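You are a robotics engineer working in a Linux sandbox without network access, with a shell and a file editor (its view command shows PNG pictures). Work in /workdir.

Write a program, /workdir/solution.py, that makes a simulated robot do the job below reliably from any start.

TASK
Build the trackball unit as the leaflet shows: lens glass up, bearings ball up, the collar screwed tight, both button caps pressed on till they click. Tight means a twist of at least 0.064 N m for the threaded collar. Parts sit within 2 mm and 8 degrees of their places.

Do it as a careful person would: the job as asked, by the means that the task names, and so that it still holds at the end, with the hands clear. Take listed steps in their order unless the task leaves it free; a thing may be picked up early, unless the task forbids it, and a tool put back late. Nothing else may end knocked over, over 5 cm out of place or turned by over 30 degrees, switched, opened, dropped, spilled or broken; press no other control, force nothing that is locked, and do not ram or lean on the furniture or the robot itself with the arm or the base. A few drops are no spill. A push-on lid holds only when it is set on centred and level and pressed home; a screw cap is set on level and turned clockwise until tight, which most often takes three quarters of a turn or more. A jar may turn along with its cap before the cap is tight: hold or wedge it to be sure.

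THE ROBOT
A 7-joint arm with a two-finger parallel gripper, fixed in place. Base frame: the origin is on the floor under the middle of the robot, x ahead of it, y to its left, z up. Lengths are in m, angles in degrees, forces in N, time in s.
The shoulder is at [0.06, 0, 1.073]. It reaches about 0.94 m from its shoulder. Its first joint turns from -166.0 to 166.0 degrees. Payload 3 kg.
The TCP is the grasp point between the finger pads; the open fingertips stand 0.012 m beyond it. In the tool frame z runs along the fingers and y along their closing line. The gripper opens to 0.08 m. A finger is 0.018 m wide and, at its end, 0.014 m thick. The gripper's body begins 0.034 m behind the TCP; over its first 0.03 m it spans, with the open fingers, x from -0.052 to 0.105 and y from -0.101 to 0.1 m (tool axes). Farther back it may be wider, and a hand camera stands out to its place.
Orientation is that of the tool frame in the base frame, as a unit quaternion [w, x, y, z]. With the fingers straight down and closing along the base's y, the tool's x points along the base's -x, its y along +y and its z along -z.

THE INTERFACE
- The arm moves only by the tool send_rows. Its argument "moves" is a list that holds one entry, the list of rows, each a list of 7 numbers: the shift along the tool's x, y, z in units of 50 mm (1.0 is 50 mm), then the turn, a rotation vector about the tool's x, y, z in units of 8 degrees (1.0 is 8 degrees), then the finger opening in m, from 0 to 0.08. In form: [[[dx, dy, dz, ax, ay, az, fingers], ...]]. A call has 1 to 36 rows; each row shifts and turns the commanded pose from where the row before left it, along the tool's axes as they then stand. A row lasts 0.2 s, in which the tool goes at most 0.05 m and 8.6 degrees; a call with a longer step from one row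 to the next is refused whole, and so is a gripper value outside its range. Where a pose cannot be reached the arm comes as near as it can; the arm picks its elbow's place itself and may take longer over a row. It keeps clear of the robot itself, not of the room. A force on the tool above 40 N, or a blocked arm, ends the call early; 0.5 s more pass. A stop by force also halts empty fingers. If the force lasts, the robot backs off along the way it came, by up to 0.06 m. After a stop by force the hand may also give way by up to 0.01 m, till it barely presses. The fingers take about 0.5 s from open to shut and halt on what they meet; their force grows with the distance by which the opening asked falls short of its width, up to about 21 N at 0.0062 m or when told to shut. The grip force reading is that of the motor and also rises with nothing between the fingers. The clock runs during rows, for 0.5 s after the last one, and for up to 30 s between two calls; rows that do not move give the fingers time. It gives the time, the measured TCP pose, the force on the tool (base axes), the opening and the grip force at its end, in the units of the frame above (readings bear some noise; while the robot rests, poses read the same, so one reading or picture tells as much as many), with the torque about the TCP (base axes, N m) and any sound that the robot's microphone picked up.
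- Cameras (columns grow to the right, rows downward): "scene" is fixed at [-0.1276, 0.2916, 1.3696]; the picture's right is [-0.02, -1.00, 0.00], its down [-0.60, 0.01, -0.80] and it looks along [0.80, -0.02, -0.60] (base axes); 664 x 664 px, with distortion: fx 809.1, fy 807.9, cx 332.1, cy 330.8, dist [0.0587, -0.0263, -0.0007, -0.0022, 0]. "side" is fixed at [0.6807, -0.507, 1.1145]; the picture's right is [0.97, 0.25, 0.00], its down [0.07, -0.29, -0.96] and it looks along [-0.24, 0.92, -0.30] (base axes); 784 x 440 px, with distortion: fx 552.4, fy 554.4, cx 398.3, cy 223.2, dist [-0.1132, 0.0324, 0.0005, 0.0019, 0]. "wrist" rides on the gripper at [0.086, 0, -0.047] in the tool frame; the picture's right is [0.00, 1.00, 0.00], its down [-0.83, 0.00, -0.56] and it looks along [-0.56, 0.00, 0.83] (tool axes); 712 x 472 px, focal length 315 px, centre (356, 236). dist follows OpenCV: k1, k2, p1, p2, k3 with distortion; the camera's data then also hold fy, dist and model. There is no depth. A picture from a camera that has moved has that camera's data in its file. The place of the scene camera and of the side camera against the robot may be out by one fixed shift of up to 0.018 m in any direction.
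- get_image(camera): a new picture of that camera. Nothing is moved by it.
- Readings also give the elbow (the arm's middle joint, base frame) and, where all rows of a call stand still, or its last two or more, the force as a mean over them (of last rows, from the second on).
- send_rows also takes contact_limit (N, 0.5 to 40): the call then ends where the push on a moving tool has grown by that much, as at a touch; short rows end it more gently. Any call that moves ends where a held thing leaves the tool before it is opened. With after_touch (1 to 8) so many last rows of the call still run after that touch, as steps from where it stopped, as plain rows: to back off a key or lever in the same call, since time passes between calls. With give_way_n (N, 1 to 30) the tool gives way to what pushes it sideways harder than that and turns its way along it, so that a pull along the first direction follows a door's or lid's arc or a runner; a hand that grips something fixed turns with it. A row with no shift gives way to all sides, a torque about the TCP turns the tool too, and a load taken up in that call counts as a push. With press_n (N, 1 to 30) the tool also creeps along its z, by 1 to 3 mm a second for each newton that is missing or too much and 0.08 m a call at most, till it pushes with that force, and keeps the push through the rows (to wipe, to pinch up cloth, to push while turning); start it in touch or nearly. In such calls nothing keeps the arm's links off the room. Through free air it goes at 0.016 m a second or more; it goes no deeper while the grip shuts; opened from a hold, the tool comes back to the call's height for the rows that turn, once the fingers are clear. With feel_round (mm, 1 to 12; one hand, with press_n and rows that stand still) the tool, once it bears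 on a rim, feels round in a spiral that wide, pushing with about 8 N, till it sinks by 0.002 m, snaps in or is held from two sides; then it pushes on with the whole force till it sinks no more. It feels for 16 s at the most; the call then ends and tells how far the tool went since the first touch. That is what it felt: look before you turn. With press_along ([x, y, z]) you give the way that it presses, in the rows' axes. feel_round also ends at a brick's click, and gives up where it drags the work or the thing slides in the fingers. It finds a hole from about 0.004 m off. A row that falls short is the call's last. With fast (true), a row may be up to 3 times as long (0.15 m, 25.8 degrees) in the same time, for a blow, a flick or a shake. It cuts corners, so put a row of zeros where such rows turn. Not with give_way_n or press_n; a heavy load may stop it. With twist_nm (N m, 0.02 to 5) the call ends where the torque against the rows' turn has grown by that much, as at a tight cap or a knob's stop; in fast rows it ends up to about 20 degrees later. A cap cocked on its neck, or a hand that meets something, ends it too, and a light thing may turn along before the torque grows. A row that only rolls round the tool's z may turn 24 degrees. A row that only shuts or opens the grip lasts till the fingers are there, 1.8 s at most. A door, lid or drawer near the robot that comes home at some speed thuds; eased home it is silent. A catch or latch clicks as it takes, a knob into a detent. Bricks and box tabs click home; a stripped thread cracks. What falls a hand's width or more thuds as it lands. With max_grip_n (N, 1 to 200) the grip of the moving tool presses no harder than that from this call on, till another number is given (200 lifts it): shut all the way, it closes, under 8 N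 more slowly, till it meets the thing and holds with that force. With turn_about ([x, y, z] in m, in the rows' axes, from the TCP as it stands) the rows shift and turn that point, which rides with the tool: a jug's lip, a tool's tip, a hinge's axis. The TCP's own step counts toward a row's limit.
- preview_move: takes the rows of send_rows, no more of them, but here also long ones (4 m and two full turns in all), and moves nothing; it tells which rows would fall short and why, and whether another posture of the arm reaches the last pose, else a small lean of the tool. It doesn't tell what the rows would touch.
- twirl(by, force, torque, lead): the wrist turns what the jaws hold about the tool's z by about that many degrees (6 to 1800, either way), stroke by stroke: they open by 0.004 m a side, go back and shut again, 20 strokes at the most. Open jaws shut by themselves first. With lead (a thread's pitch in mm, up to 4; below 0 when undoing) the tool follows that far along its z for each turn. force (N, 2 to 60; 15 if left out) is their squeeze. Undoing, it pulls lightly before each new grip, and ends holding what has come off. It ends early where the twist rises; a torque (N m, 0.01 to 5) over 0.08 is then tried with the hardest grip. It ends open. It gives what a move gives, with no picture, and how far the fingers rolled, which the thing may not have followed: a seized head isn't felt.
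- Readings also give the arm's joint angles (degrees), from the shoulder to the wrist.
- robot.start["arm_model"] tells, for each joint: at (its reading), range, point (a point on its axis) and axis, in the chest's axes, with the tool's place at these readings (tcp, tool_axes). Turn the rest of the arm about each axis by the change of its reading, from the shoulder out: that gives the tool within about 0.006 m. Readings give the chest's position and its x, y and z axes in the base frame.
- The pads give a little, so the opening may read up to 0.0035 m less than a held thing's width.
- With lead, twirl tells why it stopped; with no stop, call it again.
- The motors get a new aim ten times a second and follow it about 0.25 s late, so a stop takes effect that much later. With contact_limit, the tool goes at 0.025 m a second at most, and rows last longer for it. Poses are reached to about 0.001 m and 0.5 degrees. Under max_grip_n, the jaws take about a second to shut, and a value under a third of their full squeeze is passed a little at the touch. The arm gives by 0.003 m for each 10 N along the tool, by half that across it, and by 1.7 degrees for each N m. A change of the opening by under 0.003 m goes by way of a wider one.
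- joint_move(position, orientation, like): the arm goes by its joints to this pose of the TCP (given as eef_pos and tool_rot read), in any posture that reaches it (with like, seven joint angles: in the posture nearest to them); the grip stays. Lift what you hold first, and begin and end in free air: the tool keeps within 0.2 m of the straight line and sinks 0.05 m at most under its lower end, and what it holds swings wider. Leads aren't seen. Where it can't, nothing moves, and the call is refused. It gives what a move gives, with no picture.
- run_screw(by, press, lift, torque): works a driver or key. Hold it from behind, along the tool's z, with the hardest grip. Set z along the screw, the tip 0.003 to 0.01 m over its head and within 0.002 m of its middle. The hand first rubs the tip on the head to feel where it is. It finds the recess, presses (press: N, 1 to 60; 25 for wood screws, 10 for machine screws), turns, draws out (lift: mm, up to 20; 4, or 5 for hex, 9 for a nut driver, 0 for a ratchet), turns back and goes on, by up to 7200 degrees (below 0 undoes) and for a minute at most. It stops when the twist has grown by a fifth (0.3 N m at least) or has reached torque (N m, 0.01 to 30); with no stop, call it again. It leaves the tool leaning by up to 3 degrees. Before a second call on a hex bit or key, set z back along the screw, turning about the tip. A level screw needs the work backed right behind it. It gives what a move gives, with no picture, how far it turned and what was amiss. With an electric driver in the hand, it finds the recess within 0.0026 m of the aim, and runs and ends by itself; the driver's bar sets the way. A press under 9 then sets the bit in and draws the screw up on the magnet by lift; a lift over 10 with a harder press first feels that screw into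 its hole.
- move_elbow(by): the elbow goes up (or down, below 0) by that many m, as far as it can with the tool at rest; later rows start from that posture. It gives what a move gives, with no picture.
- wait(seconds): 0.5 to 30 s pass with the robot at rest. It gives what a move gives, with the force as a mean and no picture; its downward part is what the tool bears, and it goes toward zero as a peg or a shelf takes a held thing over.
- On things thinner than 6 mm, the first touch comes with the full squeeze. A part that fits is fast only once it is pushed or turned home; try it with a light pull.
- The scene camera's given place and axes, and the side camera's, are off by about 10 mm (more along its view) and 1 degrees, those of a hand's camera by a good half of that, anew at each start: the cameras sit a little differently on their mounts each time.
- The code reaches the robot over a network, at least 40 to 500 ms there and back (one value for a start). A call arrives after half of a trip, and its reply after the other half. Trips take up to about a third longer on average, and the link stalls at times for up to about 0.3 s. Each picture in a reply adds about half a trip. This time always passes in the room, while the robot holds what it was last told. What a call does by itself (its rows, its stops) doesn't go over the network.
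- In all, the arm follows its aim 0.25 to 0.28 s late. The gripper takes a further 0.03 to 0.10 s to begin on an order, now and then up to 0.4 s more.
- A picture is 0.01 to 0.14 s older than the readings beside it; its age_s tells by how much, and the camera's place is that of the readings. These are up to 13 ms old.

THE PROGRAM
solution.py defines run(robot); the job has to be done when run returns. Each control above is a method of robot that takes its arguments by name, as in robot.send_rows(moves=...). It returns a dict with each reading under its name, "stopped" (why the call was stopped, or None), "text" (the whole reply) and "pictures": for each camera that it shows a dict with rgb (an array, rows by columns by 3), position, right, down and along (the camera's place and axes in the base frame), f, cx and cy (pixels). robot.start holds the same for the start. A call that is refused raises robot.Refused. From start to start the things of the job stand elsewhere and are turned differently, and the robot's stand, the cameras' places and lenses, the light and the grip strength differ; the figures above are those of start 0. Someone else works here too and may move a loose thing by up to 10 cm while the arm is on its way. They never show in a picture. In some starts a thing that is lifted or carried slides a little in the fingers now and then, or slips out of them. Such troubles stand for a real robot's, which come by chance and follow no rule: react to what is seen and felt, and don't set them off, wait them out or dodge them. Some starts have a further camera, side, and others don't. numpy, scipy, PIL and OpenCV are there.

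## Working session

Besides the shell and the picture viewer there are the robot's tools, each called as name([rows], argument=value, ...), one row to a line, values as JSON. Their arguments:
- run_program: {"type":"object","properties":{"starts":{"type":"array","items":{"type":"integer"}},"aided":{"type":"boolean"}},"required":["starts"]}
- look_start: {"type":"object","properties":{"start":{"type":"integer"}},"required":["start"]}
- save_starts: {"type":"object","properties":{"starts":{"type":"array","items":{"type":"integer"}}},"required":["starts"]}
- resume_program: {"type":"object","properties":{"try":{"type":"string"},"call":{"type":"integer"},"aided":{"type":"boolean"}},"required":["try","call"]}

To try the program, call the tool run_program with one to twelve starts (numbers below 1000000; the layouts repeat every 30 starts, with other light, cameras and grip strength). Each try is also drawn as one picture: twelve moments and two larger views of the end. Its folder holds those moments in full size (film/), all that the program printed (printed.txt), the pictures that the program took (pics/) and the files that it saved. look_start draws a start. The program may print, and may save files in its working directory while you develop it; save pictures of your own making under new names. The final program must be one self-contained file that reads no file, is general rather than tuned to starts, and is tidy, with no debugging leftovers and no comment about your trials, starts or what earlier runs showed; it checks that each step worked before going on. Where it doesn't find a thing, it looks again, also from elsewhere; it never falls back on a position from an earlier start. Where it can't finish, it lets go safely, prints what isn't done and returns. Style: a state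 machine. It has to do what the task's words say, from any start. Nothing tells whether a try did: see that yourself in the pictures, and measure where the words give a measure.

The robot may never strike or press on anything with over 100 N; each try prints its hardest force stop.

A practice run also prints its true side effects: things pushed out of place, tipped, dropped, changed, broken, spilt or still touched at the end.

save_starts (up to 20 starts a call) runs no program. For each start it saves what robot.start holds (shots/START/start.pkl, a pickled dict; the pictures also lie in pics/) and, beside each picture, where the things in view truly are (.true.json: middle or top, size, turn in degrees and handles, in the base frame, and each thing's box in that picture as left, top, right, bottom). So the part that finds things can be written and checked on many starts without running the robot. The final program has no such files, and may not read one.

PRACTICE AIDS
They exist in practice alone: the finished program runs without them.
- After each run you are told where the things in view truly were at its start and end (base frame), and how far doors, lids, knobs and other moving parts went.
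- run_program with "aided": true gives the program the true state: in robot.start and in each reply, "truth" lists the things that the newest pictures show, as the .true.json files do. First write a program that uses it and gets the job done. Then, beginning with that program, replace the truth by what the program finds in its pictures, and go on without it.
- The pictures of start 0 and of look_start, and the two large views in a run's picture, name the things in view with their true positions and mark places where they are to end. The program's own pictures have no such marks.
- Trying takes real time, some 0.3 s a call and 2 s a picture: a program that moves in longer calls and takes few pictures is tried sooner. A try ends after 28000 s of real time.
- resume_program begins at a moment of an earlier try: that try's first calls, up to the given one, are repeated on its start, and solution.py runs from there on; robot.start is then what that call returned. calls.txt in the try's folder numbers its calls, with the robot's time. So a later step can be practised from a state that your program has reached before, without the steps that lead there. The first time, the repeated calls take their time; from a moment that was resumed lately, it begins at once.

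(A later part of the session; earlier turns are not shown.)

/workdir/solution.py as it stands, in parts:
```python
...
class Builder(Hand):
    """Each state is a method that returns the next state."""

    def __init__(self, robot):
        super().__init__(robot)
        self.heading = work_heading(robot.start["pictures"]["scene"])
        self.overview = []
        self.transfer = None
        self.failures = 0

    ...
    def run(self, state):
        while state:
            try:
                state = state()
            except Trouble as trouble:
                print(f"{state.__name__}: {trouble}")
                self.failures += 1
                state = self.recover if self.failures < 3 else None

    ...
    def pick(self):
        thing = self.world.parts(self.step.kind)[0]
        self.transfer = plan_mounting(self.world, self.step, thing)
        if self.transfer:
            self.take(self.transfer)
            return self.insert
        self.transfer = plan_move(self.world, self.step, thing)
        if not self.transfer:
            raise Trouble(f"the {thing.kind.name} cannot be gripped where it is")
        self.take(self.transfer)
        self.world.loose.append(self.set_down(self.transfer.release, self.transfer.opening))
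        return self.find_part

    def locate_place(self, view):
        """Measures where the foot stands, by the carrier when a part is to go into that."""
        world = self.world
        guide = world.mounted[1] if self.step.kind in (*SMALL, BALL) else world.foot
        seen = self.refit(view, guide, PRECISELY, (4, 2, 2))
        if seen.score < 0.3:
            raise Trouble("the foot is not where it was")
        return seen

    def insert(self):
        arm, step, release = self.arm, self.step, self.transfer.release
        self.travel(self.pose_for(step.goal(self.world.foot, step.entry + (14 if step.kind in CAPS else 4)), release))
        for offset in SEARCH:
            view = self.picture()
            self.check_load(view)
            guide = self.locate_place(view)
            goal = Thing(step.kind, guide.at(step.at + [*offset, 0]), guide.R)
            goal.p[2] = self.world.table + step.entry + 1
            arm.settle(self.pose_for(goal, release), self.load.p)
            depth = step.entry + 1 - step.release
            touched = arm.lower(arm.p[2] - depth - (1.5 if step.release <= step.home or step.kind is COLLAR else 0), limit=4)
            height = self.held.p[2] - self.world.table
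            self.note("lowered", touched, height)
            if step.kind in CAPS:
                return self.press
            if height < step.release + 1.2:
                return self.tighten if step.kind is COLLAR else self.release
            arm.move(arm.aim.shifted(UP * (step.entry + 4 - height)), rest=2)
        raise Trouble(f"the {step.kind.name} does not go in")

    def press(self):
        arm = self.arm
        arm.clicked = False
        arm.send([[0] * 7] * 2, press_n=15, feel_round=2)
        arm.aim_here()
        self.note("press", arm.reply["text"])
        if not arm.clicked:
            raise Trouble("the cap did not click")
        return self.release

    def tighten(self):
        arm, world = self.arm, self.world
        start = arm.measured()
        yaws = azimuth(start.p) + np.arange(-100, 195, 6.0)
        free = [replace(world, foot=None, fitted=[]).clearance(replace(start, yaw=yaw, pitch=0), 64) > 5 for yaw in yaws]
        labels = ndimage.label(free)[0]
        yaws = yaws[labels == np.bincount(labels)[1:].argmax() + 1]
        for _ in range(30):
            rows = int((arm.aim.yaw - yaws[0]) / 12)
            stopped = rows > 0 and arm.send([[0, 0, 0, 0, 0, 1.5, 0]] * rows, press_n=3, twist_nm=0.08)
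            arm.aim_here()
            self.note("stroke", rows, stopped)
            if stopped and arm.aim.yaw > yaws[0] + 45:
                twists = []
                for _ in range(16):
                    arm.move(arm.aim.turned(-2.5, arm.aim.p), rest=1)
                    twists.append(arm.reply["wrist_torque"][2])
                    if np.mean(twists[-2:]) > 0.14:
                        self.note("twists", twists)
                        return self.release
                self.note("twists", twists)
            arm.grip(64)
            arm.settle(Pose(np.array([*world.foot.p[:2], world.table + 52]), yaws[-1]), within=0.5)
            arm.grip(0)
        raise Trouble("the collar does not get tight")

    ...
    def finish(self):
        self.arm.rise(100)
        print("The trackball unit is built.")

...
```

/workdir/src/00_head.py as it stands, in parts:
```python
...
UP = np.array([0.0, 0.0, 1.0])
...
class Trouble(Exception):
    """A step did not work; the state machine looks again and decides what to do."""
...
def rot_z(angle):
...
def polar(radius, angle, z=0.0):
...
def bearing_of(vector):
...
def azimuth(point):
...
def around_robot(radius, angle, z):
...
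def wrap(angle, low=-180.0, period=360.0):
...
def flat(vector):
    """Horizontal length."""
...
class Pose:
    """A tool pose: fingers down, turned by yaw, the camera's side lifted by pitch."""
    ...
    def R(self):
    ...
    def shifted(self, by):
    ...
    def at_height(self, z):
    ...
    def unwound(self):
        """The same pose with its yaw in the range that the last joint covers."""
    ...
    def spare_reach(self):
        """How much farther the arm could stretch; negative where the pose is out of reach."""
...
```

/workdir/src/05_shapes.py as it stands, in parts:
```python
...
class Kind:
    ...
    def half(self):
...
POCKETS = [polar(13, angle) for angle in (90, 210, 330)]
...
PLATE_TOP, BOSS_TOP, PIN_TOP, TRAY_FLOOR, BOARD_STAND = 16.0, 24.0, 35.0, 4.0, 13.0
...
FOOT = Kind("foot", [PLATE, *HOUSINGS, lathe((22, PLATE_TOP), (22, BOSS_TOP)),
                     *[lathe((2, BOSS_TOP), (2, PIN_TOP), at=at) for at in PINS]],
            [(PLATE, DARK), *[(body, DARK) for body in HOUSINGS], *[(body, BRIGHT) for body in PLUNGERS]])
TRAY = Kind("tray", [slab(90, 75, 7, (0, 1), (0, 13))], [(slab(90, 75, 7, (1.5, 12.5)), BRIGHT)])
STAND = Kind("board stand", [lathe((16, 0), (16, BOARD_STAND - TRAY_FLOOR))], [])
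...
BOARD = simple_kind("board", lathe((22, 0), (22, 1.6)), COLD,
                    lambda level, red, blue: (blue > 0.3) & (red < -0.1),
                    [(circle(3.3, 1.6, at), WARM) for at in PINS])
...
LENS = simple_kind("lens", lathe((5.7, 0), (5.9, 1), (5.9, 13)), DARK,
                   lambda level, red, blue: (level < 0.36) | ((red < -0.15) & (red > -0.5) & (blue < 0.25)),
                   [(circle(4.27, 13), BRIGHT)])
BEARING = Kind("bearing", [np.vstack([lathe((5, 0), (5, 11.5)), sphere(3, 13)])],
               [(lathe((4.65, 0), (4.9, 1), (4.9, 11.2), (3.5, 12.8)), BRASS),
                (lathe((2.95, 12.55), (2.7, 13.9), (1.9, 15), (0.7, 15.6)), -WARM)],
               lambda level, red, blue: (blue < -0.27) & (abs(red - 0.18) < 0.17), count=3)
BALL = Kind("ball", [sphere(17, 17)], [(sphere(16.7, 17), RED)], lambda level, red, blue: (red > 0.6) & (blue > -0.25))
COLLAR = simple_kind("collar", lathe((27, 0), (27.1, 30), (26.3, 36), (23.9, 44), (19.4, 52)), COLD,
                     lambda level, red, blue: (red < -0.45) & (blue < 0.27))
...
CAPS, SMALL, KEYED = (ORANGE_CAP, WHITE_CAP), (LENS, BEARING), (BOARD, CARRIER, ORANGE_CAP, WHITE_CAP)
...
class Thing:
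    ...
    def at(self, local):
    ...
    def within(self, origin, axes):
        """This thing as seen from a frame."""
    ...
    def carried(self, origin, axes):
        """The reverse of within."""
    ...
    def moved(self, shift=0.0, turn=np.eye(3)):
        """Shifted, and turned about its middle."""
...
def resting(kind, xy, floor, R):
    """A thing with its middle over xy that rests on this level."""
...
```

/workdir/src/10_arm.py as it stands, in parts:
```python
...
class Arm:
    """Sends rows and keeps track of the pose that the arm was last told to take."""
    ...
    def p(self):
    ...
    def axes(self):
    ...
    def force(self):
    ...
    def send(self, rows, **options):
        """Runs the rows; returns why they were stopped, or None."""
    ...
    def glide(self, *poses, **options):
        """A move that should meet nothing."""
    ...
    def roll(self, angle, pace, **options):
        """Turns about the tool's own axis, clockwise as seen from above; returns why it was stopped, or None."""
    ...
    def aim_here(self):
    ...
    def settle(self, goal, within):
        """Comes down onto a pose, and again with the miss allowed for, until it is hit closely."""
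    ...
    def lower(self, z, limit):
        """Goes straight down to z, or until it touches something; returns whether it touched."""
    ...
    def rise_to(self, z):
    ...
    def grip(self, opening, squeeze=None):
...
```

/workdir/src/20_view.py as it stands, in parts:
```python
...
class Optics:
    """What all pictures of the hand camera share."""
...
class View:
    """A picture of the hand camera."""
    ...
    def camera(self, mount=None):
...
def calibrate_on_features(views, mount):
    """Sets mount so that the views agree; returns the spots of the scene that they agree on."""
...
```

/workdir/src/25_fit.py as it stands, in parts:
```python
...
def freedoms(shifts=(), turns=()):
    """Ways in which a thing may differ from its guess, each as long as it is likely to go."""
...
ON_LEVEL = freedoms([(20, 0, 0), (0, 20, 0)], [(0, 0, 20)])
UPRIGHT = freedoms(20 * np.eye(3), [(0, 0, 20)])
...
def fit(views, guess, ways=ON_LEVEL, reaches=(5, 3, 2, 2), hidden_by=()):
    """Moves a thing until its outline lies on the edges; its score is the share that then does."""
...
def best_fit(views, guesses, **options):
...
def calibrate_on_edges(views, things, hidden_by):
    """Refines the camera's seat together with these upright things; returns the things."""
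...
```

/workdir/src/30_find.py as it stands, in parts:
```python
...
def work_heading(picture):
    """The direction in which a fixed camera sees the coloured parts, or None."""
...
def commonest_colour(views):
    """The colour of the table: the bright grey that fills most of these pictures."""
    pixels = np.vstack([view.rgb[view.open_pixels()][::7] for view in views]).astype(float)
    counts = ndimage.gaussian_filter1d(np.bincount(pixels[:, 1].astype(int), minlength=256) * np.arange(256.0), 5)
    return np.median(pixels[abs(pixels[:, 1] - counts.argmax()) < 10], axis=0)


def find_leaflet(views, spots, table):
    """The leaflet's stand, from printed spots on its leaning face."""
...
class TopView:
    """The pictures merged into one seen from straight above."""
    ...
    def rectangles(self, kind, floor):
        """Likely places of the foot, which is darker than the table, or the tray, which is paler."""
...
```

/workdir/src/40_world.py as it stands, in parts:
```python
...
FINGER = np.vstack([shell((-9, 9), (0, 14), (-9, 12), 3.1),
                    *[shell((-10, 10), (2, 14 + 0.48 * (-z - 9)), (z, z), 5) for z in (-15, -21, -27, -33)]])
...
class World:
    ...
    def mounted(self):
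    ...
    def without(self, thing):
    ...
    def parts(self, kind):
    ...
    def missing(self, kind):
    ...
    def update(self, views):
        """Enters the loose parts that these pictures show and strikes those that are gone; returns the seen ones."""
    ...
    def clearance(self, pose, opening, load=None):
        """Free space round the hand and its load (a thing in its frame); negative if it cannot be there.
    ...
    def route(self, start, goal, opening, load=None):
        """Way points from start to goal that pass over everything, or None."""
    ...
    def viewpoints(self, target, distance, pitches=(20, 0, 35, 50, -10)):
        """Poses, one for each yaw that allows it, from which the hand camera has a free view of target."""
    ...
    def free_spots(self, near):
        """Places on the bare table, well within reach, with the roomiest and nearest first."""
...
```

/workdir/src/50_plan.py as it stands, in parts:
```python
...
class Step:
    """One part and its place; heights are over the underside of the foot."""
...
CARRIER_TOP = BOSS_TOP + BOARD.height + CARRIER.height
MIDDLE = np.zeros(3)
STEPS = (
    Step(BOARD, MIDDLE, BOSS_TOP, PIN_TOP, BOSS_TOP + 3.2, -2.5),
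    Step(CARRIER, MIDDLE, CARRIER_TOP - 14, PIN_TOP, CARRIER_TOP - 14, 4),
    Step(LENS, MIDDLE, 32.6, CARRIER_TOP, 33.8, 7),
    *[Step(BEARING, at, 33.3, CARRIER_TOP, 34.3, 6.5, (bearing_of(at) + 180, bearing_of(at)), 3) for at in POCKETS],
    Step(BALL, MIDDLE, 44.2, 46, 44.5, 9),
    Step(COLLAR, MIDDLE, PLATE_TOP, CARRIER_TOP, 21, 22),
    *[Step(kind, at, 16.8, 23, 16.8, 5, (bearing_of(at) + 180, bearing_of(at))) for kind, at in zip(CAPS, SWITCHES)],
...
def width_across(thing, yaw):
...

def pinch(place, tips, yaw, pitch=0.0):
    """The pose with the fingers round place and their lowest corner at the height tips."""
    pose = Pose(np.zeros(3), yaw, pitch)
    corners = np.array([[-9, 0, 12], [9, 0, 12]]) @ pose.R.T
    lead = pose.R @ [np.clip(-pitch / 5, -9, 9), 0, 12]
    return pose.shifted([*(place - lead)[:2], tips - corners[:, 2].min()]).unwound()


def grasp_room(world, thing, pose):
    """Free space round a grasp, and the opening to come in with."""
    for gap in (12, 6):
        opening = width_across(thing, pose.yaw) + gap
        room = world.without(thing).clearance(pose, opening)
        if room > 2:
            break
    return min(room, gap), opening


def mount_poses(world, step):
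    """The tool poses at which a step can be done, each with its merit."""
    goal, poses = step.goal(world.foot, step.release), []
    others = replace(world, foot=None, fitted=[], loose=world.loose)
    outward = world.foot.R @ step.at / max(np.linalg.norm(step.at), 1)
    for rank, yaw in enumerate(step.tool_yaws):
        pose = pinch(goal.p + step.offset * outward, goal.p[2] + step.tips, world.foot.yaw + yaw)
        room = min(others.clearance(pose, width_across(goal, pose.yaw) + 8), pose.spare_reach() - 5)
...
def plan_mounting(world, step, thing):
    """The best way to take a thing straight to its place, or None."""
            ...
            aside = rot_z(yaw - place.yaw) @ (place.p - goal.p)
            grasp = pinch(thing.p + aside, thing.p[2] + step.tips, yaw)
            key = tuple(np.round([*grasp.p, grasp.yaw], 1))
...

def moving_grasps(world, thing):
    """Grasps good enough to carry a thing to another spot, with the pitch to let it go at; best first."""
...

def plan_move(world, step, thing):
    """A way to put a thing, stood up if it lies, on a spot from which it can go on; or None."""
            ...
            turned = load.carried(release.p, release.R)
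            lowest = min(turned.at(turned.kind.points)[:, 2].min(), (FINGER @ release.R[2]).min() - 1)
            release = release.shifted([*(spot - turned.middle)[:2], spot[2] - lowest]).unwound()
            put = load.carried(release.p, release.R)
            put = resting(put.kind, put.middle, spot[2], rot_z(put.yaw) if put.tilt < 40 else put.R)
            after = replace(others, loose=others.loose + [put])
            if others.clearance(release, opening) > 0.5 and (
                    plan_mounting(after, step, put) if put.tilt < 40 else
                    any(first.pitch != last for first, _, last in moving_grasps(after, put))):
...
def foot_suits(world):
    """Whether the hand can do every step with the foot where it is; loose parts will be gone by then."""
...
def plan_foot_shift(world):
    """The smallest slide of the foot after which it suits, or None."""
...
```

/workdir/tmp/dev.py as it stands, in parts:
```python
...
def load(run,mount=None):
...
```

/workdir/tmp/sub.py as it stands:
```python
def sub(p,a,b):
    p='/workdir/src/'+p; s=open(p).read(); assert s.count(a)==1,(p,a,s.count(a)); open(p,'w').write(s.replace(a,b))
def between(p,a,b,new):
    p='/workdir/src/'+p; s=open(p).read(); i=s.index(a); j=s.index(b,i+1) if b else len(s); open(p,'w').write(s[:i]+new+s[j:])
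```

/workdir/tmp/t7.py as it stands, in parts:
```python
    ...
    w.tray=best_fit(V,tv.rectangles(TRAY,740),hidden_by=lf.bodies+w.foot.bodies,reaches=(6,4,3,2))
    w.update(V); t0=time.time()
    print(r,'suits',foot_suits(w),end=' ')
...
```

```bash
cd /workdir; python3 - <<'E'
exec(open('/workdir/tmp/sub.py').read())
sub('50_plan.py',"""    Step(LENS, MIDDLE, 32.6, CARRIER_TOP, 33.8, 7),
    *[Step(BEARING, at, 33.3, CARRIER_TOP, 34.3, 6.5, (bearing_of(at) + 180, bearing_of(at)), 3) for at in POCKETS],
    Step(BALL, MIDDLE, 44.2, 46, 44.5, 9),""","""    Step(LENS, MIDDLE, 28.4, CARRIER_TOP, 35, 6),
    *[Step(BEARING, at, 33.3, CARRIER_TOP, 35.6, 5.5, (bearing_of(at) + 180, bearing_of(at)), 2) for at in POCKETS],
    Step(BALL, MIDDLE, 44.2, 48, 44.2, 9),""")
sub('50_plan.py',"Step(COLLAR, MIDDLE, PLATE_TOP, CARRIER_TOP, 21, 22)","Step(COLLAR, MIDDLE, PLATE_TOP, CARRIER_TOP, 20.5, 22)")
between('50_plan.py','def pinch(','def grasp_room(','''def pinch(place, tips, yaw, pitch=0.0, aside=0.0):
    """The pose with the fingers round place and their lowest corner at the height tips."""
    pose = Pose(np.zeros(3), yaw, pitch)
    corners = np.array([[-9, 0, 12], [9, 0, 12]]) @ pose.R.T
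    lead = pose.R @ [np.clip(aside - pitch / 5, -9, 9), 0, 12]
    return pose.shifted([*(place - lead)[:2], tips - corners[:, 2].min()]).unwound()


def tip_height(world, thing, wanted):
    """The height of the fingertips round a thing; they reach below it only where it is on the stand."""
    on_stand = thing.bottom > world.table + BOARD_STAND - 2 and flat(thing.p - world.stand.p) < 15
    return thing.bottom + (wanted if on_stand else max(wanted, 0.2))


''')
sub('50_plan.py',"grasp = pinch(thing.p + aside, thing.p[2] + step.tips, yaw)","grasp = pinch(thing.p + aside, tip_height(world, thing, step.tips), yaw)")
sub('50_plan.py',"others = replace(world, foot=None, fitted=[], loose=world.loose)","others = replace(world, foot=None, fitted=[])")
between('50_plan.py','def moving_grasps(','def plan_move(','''def upright_holds(thing):
    """Ways to hold a standing thing: (cost, place, height of the tips, yaw, pitch, aside, pitch to let go at)."""
    yaws = thing.yaw + np.arange(0, 360, 90) if thing.kind in CAPS else range(0, 360, 15)
    heights = {BOARD: (-3,), BALL: (7,), COLLAR: (18,)}.get(thing.kind, (2, 5))
    for yaw, tips, pitch, aside in itertools.product(yaws, heights, range(-20, 51, 10), (0, -6, 6, -11, 11)):
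        if abs(aside - pitch / 5) < 10.5 and (pitch or abs(aside) < 7):
            yield abs(pitch) / 5 + tips / 2 + abs(aside), thing.middle, tips, yaw, pitch, aside, pitch


def leaning_holds(thing):
    """Ways to hold a thing that leans, lies or is upside down; the wrist rights it as far as it can."""
    if thing.tilt < 135:
        headings = [bearing_of(thing.R[:, 2])]
    else:
        headings = [thing.yaw, thing.yaw + 180] if thing.kind in CAPS else range(0, 360, 20)
    tips = max(1, (thing.top - thing.bottom) / 2 - 10)
    grip_at = thing.at(UP * 8.5) if thing.kind in SMALL and 45 < thing.tilt < 135 else thing.middle
    for heading, side, pitch in itertools.product(headings, (1, -1), (-22, -10, 0, 10, 20, 30, 45)):
        yaw, end = heading + 90 - 90 * side, np.clip(pitch - side * thing.tilt, -22, 45)
        left = thing.tilt - abs(end - pitch)
        if left < 27 or (thing.tilt > 135 and left < 117):
            yield abs(pitch) / 10 + abs(end) / 20 - side - 40, grip_at, tips, yaw, pitch, 0, end
        if thing.tilt > 45:
            yield abs(pitch) / 5, thing.middle, tips, yaw, pitch, 0, pitch


def moving_grasps(world, thing):
    """Grasps good enough to carry a thing to another spot: (pose, opening, pitch to let go at); best first."""
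    holds = leaning_holds(thing) if thing.tilt > 10 else upright_holds(thing)
    grasps = []
    for cost, place, tips, yaw, pitch, aside, end in sorted(holds, key=lambda hold: hold[0]):
        grasp = pinch(place, tip_height(world, thing, tips), yaw, pitch, aside)
        room, opening = grasp_room(world, thing, grasp)
        if room > 0.5:
            grasps.append((cost - 2 * min(room, 6) - min(grasp.spare_reach(), 25) / 5, grasp, opening, end))
        if len(grasps) == 25:
            break
    return [grasp[1:] for grasp in sorted(grasps, key=lambda grasp: grasp[0])]


''')
sub('50_plan.py',"lowest = min(turned.at(turned.kind.points)[:, 2].min(), (FINGER @ release.R[2]).min() - 1)","lowest = min(turned.bottom, (FINGER @ release.R[2]).min() - 0.3)")
sub('50_plan.py',"put = resting(put.kind, put.middle, spot[2], rot_z(put.yaw) if put.tilt < 40 else put.R)","put = settled(put, spot[2])")
sub('50_plan.py',"plan_mounting(after, step, put) if put.tilt < 40 else","plan_mounting(after, step, put) if put.tilt < 10 else")
sub('50_plan.py','def plan_move(','''def settled(thing, floor):
    """How a thing comes to rest when it is let go just over a level."""
    leaning = polar(1, bearing_of(thing.R[:, 2]) + 90)
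    turn = Rotation.from_rotvec(leaning * (90 * round(thing.tilt / 90) - thing.tilt), degrees=True)
    return resting(thing.kind, thing.middle, floor, turn.as_matrix() @ thing.R)


def plan_move(''')
E
cat > src/60_hand.py <<'E'
# ---------------------------------------------------------------- looking and carrying

SLIDING = freedoms([(0.5, 0, 0), (0, 0.05, 0), (0, 0, 0.5)], [(0, 1.5, 0), (0, 0, 0.5)])   # in the tool's axes
SLIDING_ON_LEVEL = freedoms([(2, 0, 0), (0, 0.1, 0)], [(0, 0, 1.5)])
SLIDING_FAR = freedoms([(2, 0, 0), (0, 0.1, 0), (0, 0, 3)], [(0, 10, 0), (0, 0, 2)])
SLIGHTLY = freedoms([(3, 0, 0), (0, 3, 0)], [(0, 0, 3)])
SQUEEZE = {BOARD: 14, BALL: 16, COLLAR: 14}


def along(axes, ways):
    return np.c_[ways[:, :3] @ axes.T, ways[:, 3:] @ axes.T]


class Hand:
    """The arm and its camera at work among the things of the world."""

    def __init__(self, robot):
        self.robot = robot
        self.arm = Arm(robot)
        self.world = World()
        self.optics = Optics()
        self.load = None    # the held part, in the tool's frame

    @property
    def held(self):
        return self.load.carried(self.arm.p, self.arm.axes)

    def picture(self):
        return View(self.robot.get_image(camera="wrist")["pictures"]["wrist"], self.optics, self.arm.width)

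    def hiding(self, view, thing):
        """The bodies that may stand between the camera and a thing."""
        things = self.world.things + ([self.load.carried(view.tcp, view.tool_axes)] if self.load else [])
        eye, bodies = view.camera()[0], []
        for other in things:
            itself = other.kind is thing.kind and (thing.kind.count == 1 or flat(other.p - thing.p) < 9)
            if itself or other.kind in (TRAY, STAND):
                continue
            for body in other.bodies:
                over = body[:, 2].min() > thing.p[2] + 2 and flat(body.mean(0) - thing.p) < thing.kind.half.max()
                before = flat(body.mean(0) - eye) < flat(thing.middle - eye) - 3 and body[:, 2].max() > thing.p[2] + 2
                if over or before:
                    bodies.append(body)
        return bodies

    def refit(self, view, thing, ways=ON_LEVEL, reaches=(5, 3, 2, 2)):
        return fit([view], thing, ways, reaches, self.hiding(view, thing))

    def travel(self, goal, opening=None):
        """Goes over everything to a pose, setting the fingers on the way."""
        arm = self.arm
        arm.aim_here()
        way = self.world.route(arm.aim, goal, max(arm.width, opening or 0), self.load)
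        if way is None:
            raise Trouble("there is no free way")
        if opening:
            arm.glide(way[0])
            arm.opening = min(opening, 80)
        pace = 40 if not self.load else 8 if self.load.kind is BALL else 16
        arm.glide(*way, shift=pace, rest=2)

    def look_from(self, pose, opening=None):
        self.travel(pose, opening)
        return self.picture()

    def inspect(self, target, turns=(0, 90), distance=150):
        """Pictures of a spot from sides that are about these angles apart."""
        poses = self.world.viewpoints(target, distance) or self.world.viewpoints(target, distance + 90)
        if not poses:
            return []

        def nearest(yaw):
            return min(poses, key=lambda pose: abs(wrap(pose.yaw - yaw)))

        first = min(poses, key=lambda pose: abs(pose.yaw - self.arm.aim.yaw) / 10 + sum(
            abs(wrap(nearest(pose.yaw + turn).yaw - pose.yaw - turn)) for turn in turns))
        chosen = {pose.yaw: pose for pose in (nearest(first.yaw + turn) for turn in turns)}
        order = sorted(chosen, reverse=bool(self.arm.aim.yaw > np.mean(list(chosen))))
        return [self.look_from(chosen[yaw]) for yaw in order]

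    def take(self, transfer):
        """Grips a thing, after a last look at it, and measures how it sits in the fingers."""
        arm, thing, grasp = self.arm, transfer.thing, transfer.grasp
        above = grasp.at_height(thing.top + 10 - (FINGER @ grasp.R[2]).min())
        seen = self.refit(self.look_from(above, transfer.opening), thing, reaches=(7, 4, 2, 2))
        if seen.score < 0.3 or flat(seen.p - thing.p) > 4:
            raise Trouble(f"the {thing.kind.name} is not where it was")
        turn = wrap(seen.yaw - thing.yaw) if thing.kind in KEYED else 0
        grasp = grasp.turned(turn, thing.middle).shifted(seen.middle - thing.middle)
        arm.glide(grasp.shifted(0.7 * (above.p - arm.p)).at_height(above.p[2] - 5))
        on_floor = grasp.p[2] + (FINGER @ grasp.R[2]).min() < thing.bottom + 0.5 < self.world.table + BOARD_STAND - 2
        if arm.lower(grasp.p[2] - on_floor, limit=4) and arm.p[2] > grasp.p[2] + 2:
            raise Trouble("the fingers met something")
        arm.grip(0, SQUEEZE.get(thing.kind, 20))
        if not -3.5 < arm.width - width_across(seen, grasp.yaw) < 1.5:
            raise Trouble(f"the fingers did not get the {thing.kind.name}")
        view = self.picture()
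        across = view.tool_axes[:, 1]
        seen = seen.moved(across * ((view.tcp - seen.middle) @ across))
        if thing.kind in CAPS:
            seen = seen.moved(turn=rot_z(wrap(bearing_of(across) - bearing_of(seen.R[:, 1]), -45, 90)))
        seen = self.refit(view, seen, along(rot_z(bearing_of(across) - 90), SLIDING_ON_LEVEL), (4, 2, 2))
        self.world = self.world.without(thing)
        self.load = seen.within(view.tcp, view.tool_axes)

    def check_load(self, view):
        """Measures again how the held part sits; it may have slid."""
        guess = self.load.carried(view.tcp, view.tool_axes)
        seen = fit([view], guess, along(view.tool_axes, SLIDING), (3, 2, 2))
        shifts = [(0, 0, 0), (0, 0, 2), (0, 0, 4), (0, 0, 7), (-2, 0, 0), (2, 0, 0), (-4, 0, 0), (4, 0, 0), (0, 0, -2)]
        slid = best_fit([view], [guess.moved(view.tool_axes @ shift) for shift in shifts],
                        ways=along(view.tool_axes, SLIDING_FAR), reaches=(4, 3, 2, 2))
        if slid.score > seen.score + 0.1:
            seen = slid
        if seen.score < 0.3 or self.arm.width < 3:
            raise Trouble(f"the {guess.kind.name} is not in the fingers as it should be")
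        self.load = seen.within(view.tcp, view.tool_axes)

    def pose_for(self, goal, yaw):
        """The tool pose, near this yaw, that brings the held part upright onto goal."""
        axis = self.load.R[:, 2]
        pose = Pose(np.zeros(3), yaw, np.clip(np.degrees(np.arctan2(axis[0], -axis[2])), -12, 12))
        if goal.kind in KEYED:
            period = 180 if goal.kind in CAPS else 360
            miss = goal.yaw - self.load.carried(pose.p, pose.R).yaw
            pose = pose.turned(wrap(miss, -period / 2, period), pose.p)
        return pose.shifted(goal.p - pose.R @ self.load.p)

    def let_go(self):
        """Opens the fingers and lifts them clear; returns the part as it was left."""
        part, self.load = self.held, None
        self.arm.grip(self.arm.width + (6 if part.kind in SMALL else 10))
        self.arm.rise_to(part.top + 24)
        return part

    def set_down(self, release):
        """Puts the held part on the table, from a pose at which it touches that."""
        self.check_load(self.look_from(release.shifted(12 * UP)))
        if self.arm.lower(self.arm.p[2] - (self.held.bottom - self.world.table) - 0.7, limit=3):
            if self.held.bottom > self.world.table + 8:
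                raise Trouble("the spot is not free")
        self.world.loose.append(settled(self.let_go(), self.world.table))
E
cat > src/70_task.py <<'E'
# ---------------------------------------------------------------- the state machine

SEATED = freedoms([(0.4, 0, 0), (0, 0.4, 0), (0, 0, 3)], 2 * np.eye(3))
PECKS = [np.zeros(3)] * 3 + [polar(0.5, angle) for angle in (0, 180, 90, 270)]


class Builder(Hand):
    """Each state is a method that returns the next state."""

    def __init__(self, robot):
        super().__init__(robot)
        self.heading = work_heading(robot.start["pictures"]["scene"])
        self.overview = []
        self.target = None      # the loose part that is due
        self.place = None       # the tool pose planned for putting it in
        self.last_seen = None   # where that part was last
        self.failures = 0

    @property
    def step(self):
        return STEPS[len(self.world.fitted)]

    def run(self, state):
        while state:
            try:
                state = state()
            except (Trouble, self.robot.Refused) as trouble:
                print(f"{state.__name__}: {trouble}")
                self.failures += 1
                state = self.recover if self.failures < 5 else None

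    # -------- getting to know the table

    def survey(self):
        heading, world = self.heading, self.world
        poses = [*[Pose(around_robot(510, heading + turn, 1000), heading + turn, -6) for turn in (-25, 0, 25)],
                 Pose(around_robot(560, heading + 20, 910), heading + 110, 30),
                 *[Pose(around_robot(610, heading + turn, 905), heading + turn + 180, 48) for turn in (20, 0, -20)],
                 Pose(around_robot(560, heading - 20, 910), heading - 110, 30)]
        for pose in poses:
            self.arm.glide(pose, rest=2)
            self.overview.append(self.picture())
        views = self.overview
        self.optics.table_colour = commonest_colour(views[3:])
        world.leaflet = find_leaflet(views, calibrate_on_features(views, self.optics.mount), world.table)
        hidden = world.leaflet.bodies
        world.top_view = TopView(views, around_robot(680, azimuth(world.leaflet.p), 0), world.table + 12, hidden)
        feet = [foot.moved(turn=rot_z(half)) for foot in world.top_view.rectangles(FOOT, world.table) for half in (0, 180)]
        world.foot = best_fit(views, feet, hidden_by=hidden, reaches=(6, 4, 3, 2))
        world.tray = best_fit(views, world.top_view.rectangles(TRAY, world.table),
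                              hidden_by=hidden + world.foot.bodies, reaches=(6, 4, 3, 2))
        world.update(views)
        for board in world.parts(BOARD):
            world.stand = Thing(STAND, board.p - UP * STAND.height)
        return self.calibrate

    def calibrate(self):
        world = self.world
        views = self.inspect(world.foot.middle, (0, 90, 180, 270), 160)
        world.foot = best_fit(views, [world.foot, world.foot.moved(turn=rot_z(180))], ways=UPRIGHT, reaches=(8, 5, 3, 2))
        things = calibrate_on_edges(views + self.overview, [world.foot, *world.loose], self.hiding)
        rise = things[0].p[2] - world.table
        world.foot, world.table = things[0], things[0].p[2]
        world.loose = [new.moved(UP * (old.p[2] + rise - new.p[2])) for old, new in zip(world.loose, things[1:])]
        return self.place_foot

    def place_foot(self):
        """Slides the foot a little if the hand cannot do every step where it stands."""
        transfer = None if foot_suits(self.world) else plan_foot_shift(self.world)
        if transfer:
            self.take(transfer)
            turned = self.arm.aim.turned(transfer.release.yaw - transfer.grasp.yaw, transfer.grasp.p)
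            self.arm.glide(turned.shifted(transfer.release.p - transfer.grasp.p), shift=4, turn=2.5)
            self.world.foot = settled(self.let_go(), self.world.table)
            views = self.inspect(self.world.foot.middle, (0, 90, 180), 160)
            self.world.foot = fit(views, self.world.foot, reaches=(8, 5, 3, 2))
        return self.find_part

    # -------- one step of the leaflet

    def find_part(self):
        if len(self.world.fitted) == len(STEPS):
            return self.finish
        kind = self.step.kind
        known = self.world.parts(kind)
        if not known:
            return self.search
        thing = min(known, key=lambda thing: (thing.tilt > 10, flat(thing.p - self.world.foot.p)))
        self.last_seen = thing.middle
        views = self.inspect(thing.middle, (0, 90, 180) if thing.tilt > 10 else (0, 90), 130 + 2 * kind.half.max())
        seen = [new for new in self.world.update(views) if new.kind is kind and flat(new.middle - thing.middle) < 25]
        if not seen:
            self.world = self.world.without(thing)
            raise Trouble(f"the {kind.name} is not where it was")
        self.target = seen[0]
        return self.pick

    def pick(self):
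        thing = self.target
        transfer = plan_mounting(self.world, self.step, thing)
        if transfer:
            self.place = transfer.release
            self.take(transfer)
            return self.insert
        transfer = plan_move(self.world, self.step, thing)
        if not transfer:
            raise Trouble(f"the {thing.kind.name} cannot be gripped where it is")
        self.take(transfer)
        self.set_down(transfer.release)
        return self.find_part

    def insert(self):
        """Brings the held part over its place, measures both, and lowers it."""
        arm, step, world = self.arm, self.step, self.world
        hover = step.entry + (14 if step.kind in CAPS else 4)
        self.travel(self.pose_for(step.goal(world.foot, hover), self.place.yaw))
        arm.clicked = False
        for _ in range(3):
            view = self.picture()
            self.check_load(view)
            guide = self.refit(view, world.mounted[1] if step.kind in (*SMALL, BALL) else world.foot, SLIGHTLY, (5, 3, 2))
            if guide.score < 0.3:
                raise Trouble("the foot is not where it was")
            goal = step.goal(replace(guide, p=np.array([*guide.p[:2], world.table])), step.entry)
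            pose = self.pose_for(goal, self.place.yaw)
            if self.peck(pose) if step.kind in SMALL else self.lower_onto(pose):
                return self.press if step.kind in CAPS else self.tighten if step.kind is COLLAR else self.release
            arm.rise_to(pose.p[2] + hover - step.entry)
        raise Trouble(f"the {step.kind.name} does not go in")

    def sunk_by(self):
        """How far the held part is below the height at which it meets its guide."""
        return self.world.table + self.step.entry - self.held.p[2]

    def lower_onto(self, entry):
        step = self.step
        depth = step.entry - step.release
        self.arm.settle(entry.shifted(UP), within=0.35)
        self.arm.lower(entry.p[2] - depth - (0 if step.kind is BOARD else 1), limit=4)
        self.note("lowered", self.sunk_by() - depth, self.arm.reply["stopped"] is not None)
        return step.kind in CAPS or self.sunk_by() > depth - 1.5

    def peck(self, entry):
        """Dips a lens or bearing lightly at its hole, again and again, until it goes in."""
        arm, depth = self.arm, self.step.entry - self.step.release
        misses = [arm.p - arm.aim.p]
        for offset in PECKS:
            aim = entry.shifted(offset @ entry.R.T - np.mean(misses, axis=0))
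            arm.glide(aim.shifted(1.5 * UP), aim.shifted(-1.6 * UP), rest=3)
            misses.append((arm.p - arm.aim.p) * [1, 1, 0])
            self.note("peck", (arm.p - entry.p) @ entry.R, arm.force @ entry.R)
            if arm.force[2] < 1.6:
                arm.glide(arm.aim.shifted(UP * (self.sunk_by() - depth)), rest=3)
                self.note(" deeper", (arm.p - entry.p) @ entry.R, arm.force @ entry.R)
                if self.sunk_by() > 2.5:
                    return True
            arm.aim = arm.aim
            arm.glide(arm.aim.at_height(entry.p[2] + 3))
        return False

    def press(self):
        arm = self.arm
        if not arm.clicked:
            arm.send([[0] * 7] * 2, press_n=15, feel_round=2)
            arm.aim_here()
        self.note("press", arm.clicked, self.sunk_by(), arm.reply["stopped"])
        if not arm.clicked:
            raise Trouble("the cap did not click")
        return self.release

    def tighten(self):
        """Screws the collar down stroke by stroke."""
        arm, world = self.arm, self.world
        self.load = None
        grasp = Pose(world.foot.at(UP * 51), 0)
        yaws = azimuth(grasp.p) + np.arange(-100, 195, 6.0)
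        others = replace(world, foot=None, fitted=[])
        labels = ndimage.label([others.clearance(replace(grasp, yaw=yaw), 64) > 5 for yaw in yaws])[0]
        yaws = yaws[labels == np.bincount(labels)[1:].argmax() + 1]
        for _ in range(int(1800 / np.ptp(yaws)) + 1):
            arm.grip(64)
            arm.roll(arm.aim.yaw - yaws[-1], pace=22)
            arm.settle(replace(grasp, yaw=yaws[-1]), within=0.5)
            arm.grip(0, SQUEEZE[COLLAR])
            stopped = arm.roll(np.ptp(yaws), pace=12, press_n=3, twist_nm=0.07)
            self.note("stroke", np.ptp(yaws), arm.aim.yaw - yaws[0], stopped)
            if stopped and self.twists_tight(arm.aim.yaw - yaws[0]):
                self.load = self.step.goal(world.foot).within(arm.p, arm.axes)
                return self.release
        raise Trouble("the collar does not get tight")

    def twists_tight(self, room):
        """Turns on in small steps, as far as there is room; returns whether the collar got tight."""
        twists = []
        for _ in range(int(min(room, 45) / 1.5)):
            self.arm.send([[0, 0, 0, 0, 0, 1.5 / 8, 0]])
            twists.append(self.arm.twist)
            if len(twists) > 1 and np.mean(twists[-2:]) > 0.13:
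                break
        self.arm.aim_here()
        self.note("twists", twists)
        return len(twists) > 1 and np.mean(twists[-2:]) > 0.13 or len(twists) > 10 and np.mean(twists[-10:]) > 0.1

    def seated(self, views):
        """The part that is due, measured where it belongs; None if it is not there."""
        step, world = self.step, self.world
        guesses = [replace(step.goal(world.foot, step.home + high), sunk=world.table + CARRIER_TOP + 0.5 if step.kind in SMALL else 0)
                   for high in (0, 2.5, 5.5, 9)]
        hidden = [body for view in views for body in self.hiding(view, guesses[0])]
        seen = best_fit(views, guesses, ways=SEATED, reaches=(4, 3, 2, 2), hidden_by=hidden)
        off = seen.within(guesses[0].p, guesses[0].R)
        self.note("seen", off.p, off.tilt, off.yaw, seen.score)
        return seen.score > 0.3 and flat(off.p) < 1.5 and abs(off.p[2]) < 1.3 and off.tilt < 5 and abs(off.yaw) < 6

    def release(self):
        world = self.world
        self.last_seen = self.let_go().middle
        view = self.picture()
        turns = (0, -7, -15, -25) if self.step.kind is COLLAR else (0,)
        hidden = self.hiding(view, world.foot) + self.step.goal(world.foot).bodies
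        foot = best_fit([view], [world.foot.moved(turn=rot_z(turn)) for turn in turns], ways=SLIGHTLY, hidden_by=hidden)
        self.note("foot", foot.p - world.foot.p, wrap(foot.yaw - world.foot.yaw), foot.score)
        if foot.score > 0.4:
            world.foot = foot
        if not self.seated([view]):
            raise Trouble(f"the {self.step.kind.name} does not sit right")
        return self.next_step

    def next_step(self):
        self.world.fitted.append(self.step.goal(Thing(FOOT, np.zeros(3))))
        self.failures = 0
        return self.find_part

    # -------- when something has gone wrong

    def recover(self):
        """Frees the hand, then sees how things stand."""
        arm = self.arm
        if self.load and arm.width > 3:
            return self.put_aside
        if self.load:
            self.last_seen = np.array([*arm.p[:2], self.world.table + 10])
        self.load = None
        arm.aim_here()
        arm.grip(max(arm.opening, arm.width + 8) if arm.opening == 0 else arm.opening)
        return self.examine_foot

    def put_aside(self):
        arm, world = self.arm, self.world
        arm.aim_here()
        for spot, turn in itertools.product(world.free_spots(arm.p)[:60:6], (0, 45, -45, 90, -90)):
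            pose = Pose(np.zeros(3), azimuth(spot) + turn)
            part = self.load.carried(pose.p, pose.R)
            pose = pose.shifted([*(spot - part.middle)[:2], spot[2] - min(part.bottom, -12)])
            if world.clearance(pose.shifted(UP), arm.width + 10) > 3:
                self.set_down(pose)
                return self.examine_foot
        raise Trouble("there is no free spot")

    def examine_foot(self):
        world, step = self.world, self.step
        views = self.inspect(world.foot.middle, (0, 90, 180), 170)
        hidden = [body for thing in world.mounted for body in thing.bodies]
        foot = fit(views, world.foot, reaches=(8, 5, 3, 2), hidden_by=hidden)
        self.note("foot", foot.p - world.foot.p, wrap(foot.yaw - world.foot.yaw), foot.score)
        if foot.score < 0.35:
            raise Trouble("the foot is not where it was")
        world.foot = foot
        world.update(views)
        if world.missing(step.kind) and self.seated(views):
            return self.next_step
        return self.search if world.missing(step.kind) else self.find_part

    def search(self):
        """Looks for the part that is due: where it was last, then all over the table."""
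        world, kind = self.world, self.step.kind
        spots = [around_robot(radius, self.heading + turn, world.table)
                 for turn in (0, 22, -22, 44, -44) for radius in (480, 640, 800)]
        centre = world.foot.p if self.last_seen is None else self.last_seen
        for spot in [centre, *sorted(spots, key=lambda spot: flat(spot - centre))]:
            world.update(self.inspect(spot, (0, 120), 260))
            if not world.missing(kind):
                break
        if not world.parts(kind):
            raise Trouble(f"the {kind.name} is not to be found")
        return self.find_part

    def finish(self):
        self.arm.rise_to(self.world.table + 200)
        print("The trackball unit is built.")

    def note(self, *words):
        pass


def run(robot):
    builder = Builder(robot)
    builder.run(builder.survey)
E
sed -i '/arm.aim = arm.aim$/d' src/70_task.py
sed -i 's/^    w.update(V); t0=time.time()/    w.update(V); t0=time.time(); w.stand=Thing(STAND,w.parts(BOARD)[0].p-UP*STAND.height)/' tmp/t7.py
python3 mk.py; python3 tmp/t7.py 0 9 2>&1 | cut -c1-420
```

```text
88355
014_start31 suits False (array([-31.99, -31.63,   0.  ]), np.float64(25.999999999999993), -10) 0.6
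boar -50/0>58/0 o56 r5 (0.1); carr -107/0>28/0 o56 r5 (0.1); lensMOVE 177/30>116/30 o24 r5 (0.1); bear -58/0>-48/0 o22 r5 (0.2); bear 27/0>74/0 o22 r5 (0.3); bear 192/0>192/0 o22 r5 (0.3); ball 11/0>-2/0 o46 r5 (0.2); collMOVE 163/30>163/30 o66 r5 (0.3); oran 129/0>40/0 o52 r5 (0.0); whit 47/0>45/0 o52 r5 (0.0); 
014_start32 suits True boar 27/0>3/0 o56 r5 (0.1); carr 65/0>3/0 o56 r5 (0.1); lens -55/0>-12/0 o24 r5 (0.2); bear 155/0>154/0 o22 r5 (0.2); bear -38/0>-89/0 o22 r5 (0.3); bearMOVE -18/-10>-18/-10 o22 r5 (0.4); ball 6/0>3/0 o46 r5 (0.3); coll -16/0>3/0 o66 r5 (0.2); oranMOVE -28/0>-28/0 o32 r5 (0.3); whit 24/0>59/0 o52 r5 (0.1); 
015_start30 suits True boar 14/0>5/0 o56 r5 (0.1); carr -28/0>95/0 o56 r5 (0.1); lens -11/0>5/0 o24 r5 (0.2); bear 149/0>185/0 o22 r5 (0.2); bear -53/0>-56/0 o22 r5 (0.2); bear 53/0>67/0 o22 r5 (0.1); ball -10/0>5/0 o46 r5 (0.2); coll 18/0>5/0 o66 r5 (0.2); oranMOVE 189/20>189/20 o52 r5 (1.3); whit -68/0>-89/0 o52 r5 (0.1); 
015_start33 suits True boar 107/0>8/0 o56 r5 (0.1); carr 155/0>23/0 o56 r5 (0.1); lens -25/0>-7/0 o24 r5 (0.2); bear 101/0>84/0 o22 r5 (0.2); bear -4/0>23/0 o22 r5 (0.3); bear -19/0>-38/0 o22 r5 (0.2); ball -20/0>-7/0 o46 r5 (0.2); coll 1/0>-7/0 o66 r5 (0.1); oranMOVE 52/0>52/0 o32 r5 (0.3); whit 2/0>174/0 o52 r5 (0.1); 
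015_start34 suits True boar -71/0>45/0 o56 r5 (0.1); carr -25/0>0/0 o56 r5 (0.1); lens -101/0>0/0 o18 r5 (0.2); bear -72/0>-61/0 o22 r5 (0.2); bear 48/0>62/0 o22 r5 (0.1); bear 149/0>180/0 o22 r5 (0.2); ball -30/0>0/0 o46 r5 (0.2); coll -5/0>0/0 o66 r5 (0.2); oran 3/0>28/0 o52 r5 (0.1); whit 61/0>33/0 o52 r5 (0.0); 
015_start35 suits True boar 197/0>-1/0 o56 r5 (0.1); carr -56/0>-1/0 o56 r5 (0.1); lensMOVE -85/-20>-85/-20 o24 r5 (3.5); bear 10/0>14/0 o22 r5 (0.2); bear 28/0>135/0 o22 r5 (0.4); bear -105/0>-107/0 o22 r5 (0.3); ball 10/0>-1/0 o46 r5 (0.2); coll 19/0>-1/0 o66 r5 (0.2); oran -33/0>-80/0 o52 r5 (0.1); whit 50/0>108/0 o52 r5 (0.0); 
015_start36 suits True boar -80/0>69/0 o56 r5 (0.1); carr -17/0>-36/0 o56 r5 (0.1); lensMOVE -5/-10>-35/-10 o24 r5 (0.5); bearMOVE -43/-20>-43/-20 o22 r5 (0.3); bear 61/0>86/0 o22 r5 (0.3); bear -4/0>24/0 o22 r5 (0.2); ball -44/0>-6/0 o46 r5 (0.2); coll -21/0>-6/0 o66 r5 (0.2); oran 21/0>51/0 o52 r5 (0.1); whit 112/0>58/0 o52 r5 (0.0); 
015_start41 suits True boar 26/0>-27/0 o56 r5 (0.1); carr 179/0>3/0 o56 r5 (0.1); lensMOVE 32/-20>32/-20 o24 r5 (3.9); bear 101/0>124/0 o22 r5 (0.1); bearMOVE -28/-10>-28/-10 o22 r5 (0.7); bear 15/0>3/0 o22 r5 (0.2); ball -5/0>3/0 o46 r5 (0.2); coll 25/0>3/0 o66 r5 (0.1); oran -52/0>35/0 o52 r5 (0.0); whit 41/0>31/0 o52 r5 (0.1); 
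015_start43 suits True boar 17/0>-1/0 o56 r5 (0.1); carr -45/0>-1/0 o56 r5 (0.1); lens 14/0>-1/0 o24 r5 (0.2); bear 185/0>164/0 o22 r5 (0.1); bear -97/0>-78/0 o22 r5 (0.2); bearMOVE 166/30>166/30 o22 r5 (0.3); ball 24/0>-1/0 o46 r5 (0.2); coll 47/0>-1/0 o66 r5 (0.1); oran 53/0>78/0 o52 r5 (0.0); whit 3/0>69/0 o52 r5 (0.1); 
```

run_program(starts=[0,31], aided=true)

```text
start 0: the program ran to its end; ended at 481 s after 253 calls; force stops 0; side effects: tb bearing is still touched; picture: runs/018_start0/film.png
truly, at the start (base frame, m): weighted foot middle [0.545, 0.311, 0.757], turned -52.0 degrees; blue sensor board middle [0.435, 0.516, 0.755], turned -22.0 degrees; bearing carrier middle [0.651, 0.224, 0.747], turned 173.0 degrees; lens barrel middle [0.408, 0.433, 0.751], turned 70.0 degrees; ball bearing unit middle [0.397, 0.292, 0.748], turned -163.0 degrees; ball bearing unit middle [0.549, 0.204, 0.748], turned 12.0 degrees; ball bearing unit middle [0.42, 0.27, 0.748], turned 105.0 degrees; red ball middle [0.364, 0.368, 0.757], turned 116.0 degrees; threaded collar middle [0.718, 0.269, 0.766], turned 57.0 degrees; button cap middle [0.759, 0.098, 0.746], turned -60.0 degrees; button cap middle [0.641, 0.374, 0.746], turned 42.0 degrees
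truly, at the end (base frame, m): weighted foot middle [0.545, 0.311, 0.757], turned -52.0 degrees; blue sensor board middle [0.545, 0.311, 0.766], turned -52.0 degrees; bearing carrier middle [0.545, 0.311, 0.772], turned -52.0 degrees; lens barrel middle [0.545, 0.311, 0.775], turned 66.0 degrees; ball bearing unit middle [0.561, 0.157, 0.77], turned -129.0 degrees; ball bearing unit middle [0.555, 0.319, 0.782], turned 9.0 degrees; ball bearing unit middle [0.533, 0.315, 0.782], turned 103.0 degrees; red ball middle [0.364, 0.368, 0.757], turned 116.0 degrees; threaded collar middle [0.718, 0.269, 0.766], turned 57.0 degrees; button cap middle [0.759, 0.098, 0.746], turned -60.0 degrees; button cap middle [0.641, 0.374, 0.746], turned 42.0 degrees; small parts tray middle [0.446, 0.468, 0.746], turned -42.0 degrees; leaflet middle [0.734, 0.487, 0.873], turned -50.0 degrees
release: the bearing does not sit right
insert: the bearing is not in the fingers as it should be
put_aside: the bearing is not in the fingers as it should be
put_aside: the bearing is not in the fingers as it should be
put_aside: the bearing is not in the fingers as it should be

start 31: the program ran to its end; ended at 192 s after 76 calls; force stops 0; side effects: none; picture: runs/018_start31/film.png
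truly, at the start (base frame, m): weighted foot middle [0.626, 0.56, 0.757], turned 61.0 degrees; blue sensor board middle [0.403, 0.687, 0.755], turned -2.0 degrees; bearing carrier middle [0.575, 0.409, 0.747], turned -53.0 degrees; lens barrel middle [0.476, 0.734, 0.746], turned -33.0 degrees; ball bearing unit middle [0.518, 0.501, 0.748], turned 59.0 degrees; ball bearing unit middle [0.554, 0.461, 0.748], turned 5.0 degrees; ball bearing unit middle [0.447, 0.627, 0.752], turned -34.0 degrees; red ball middle [0.67, 0.338, 0.757], turned 104.0 degrees; threaded collar middle [0.782, 0.444, 0.766], turned -171.0 degrees; button cap middle [0.741, 0.299, 0.746], turned 70.0 degrees; button cap middle [0.656, 0.42, 0.746], turned 165.0 degrees
truly, at the end (base frame, m): weighted foot middle [0.627, 0.56, 0.757], turned 61.0 degrees; blue sensor board middle [0.403, 0.687, 0.755], turned -2.0 degrees; bearing carrier middle [0.575, 0.409, 0.747], turned -53.0 degrees; lens barrel middle [0.476, 0.734, 0.746], turned -33.0 degrees; ball bearing unit middle [0.518, 0.501, 0.748], turned 59.0 degrees; ball bearing unit middle [0.554, 0.461, 0.748], turned 5.0 degrees; ball bearing unit middle [0.447, 0.627, 0.752], turned -34.0 degrees; red ball middle [0.67, 0.338, 0.757], turned 104.0 degrees; threaded collar middle [0.782, 0.444, 0.766], turned -171.0 degrees; button cap middle [0.741, 0.299, 0.746], turned 70.0 degrees; button cap middle [0.656, 0.42, 0.746], turned 165.0 degrees; small parts tray middle [0.429, 0.646, 0.746], turned -22.0 degrees; leaflet middle [0.78, 0.681, 0.873], turned -45.0 degrees
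place_foot: the fingers did not get the foot
pick: the board cannot be gripped where it is
pick: the board cannot be gripped where it is
pick: the board cannot be gripped where it is
pick: the board cannot be gripped where it is
```

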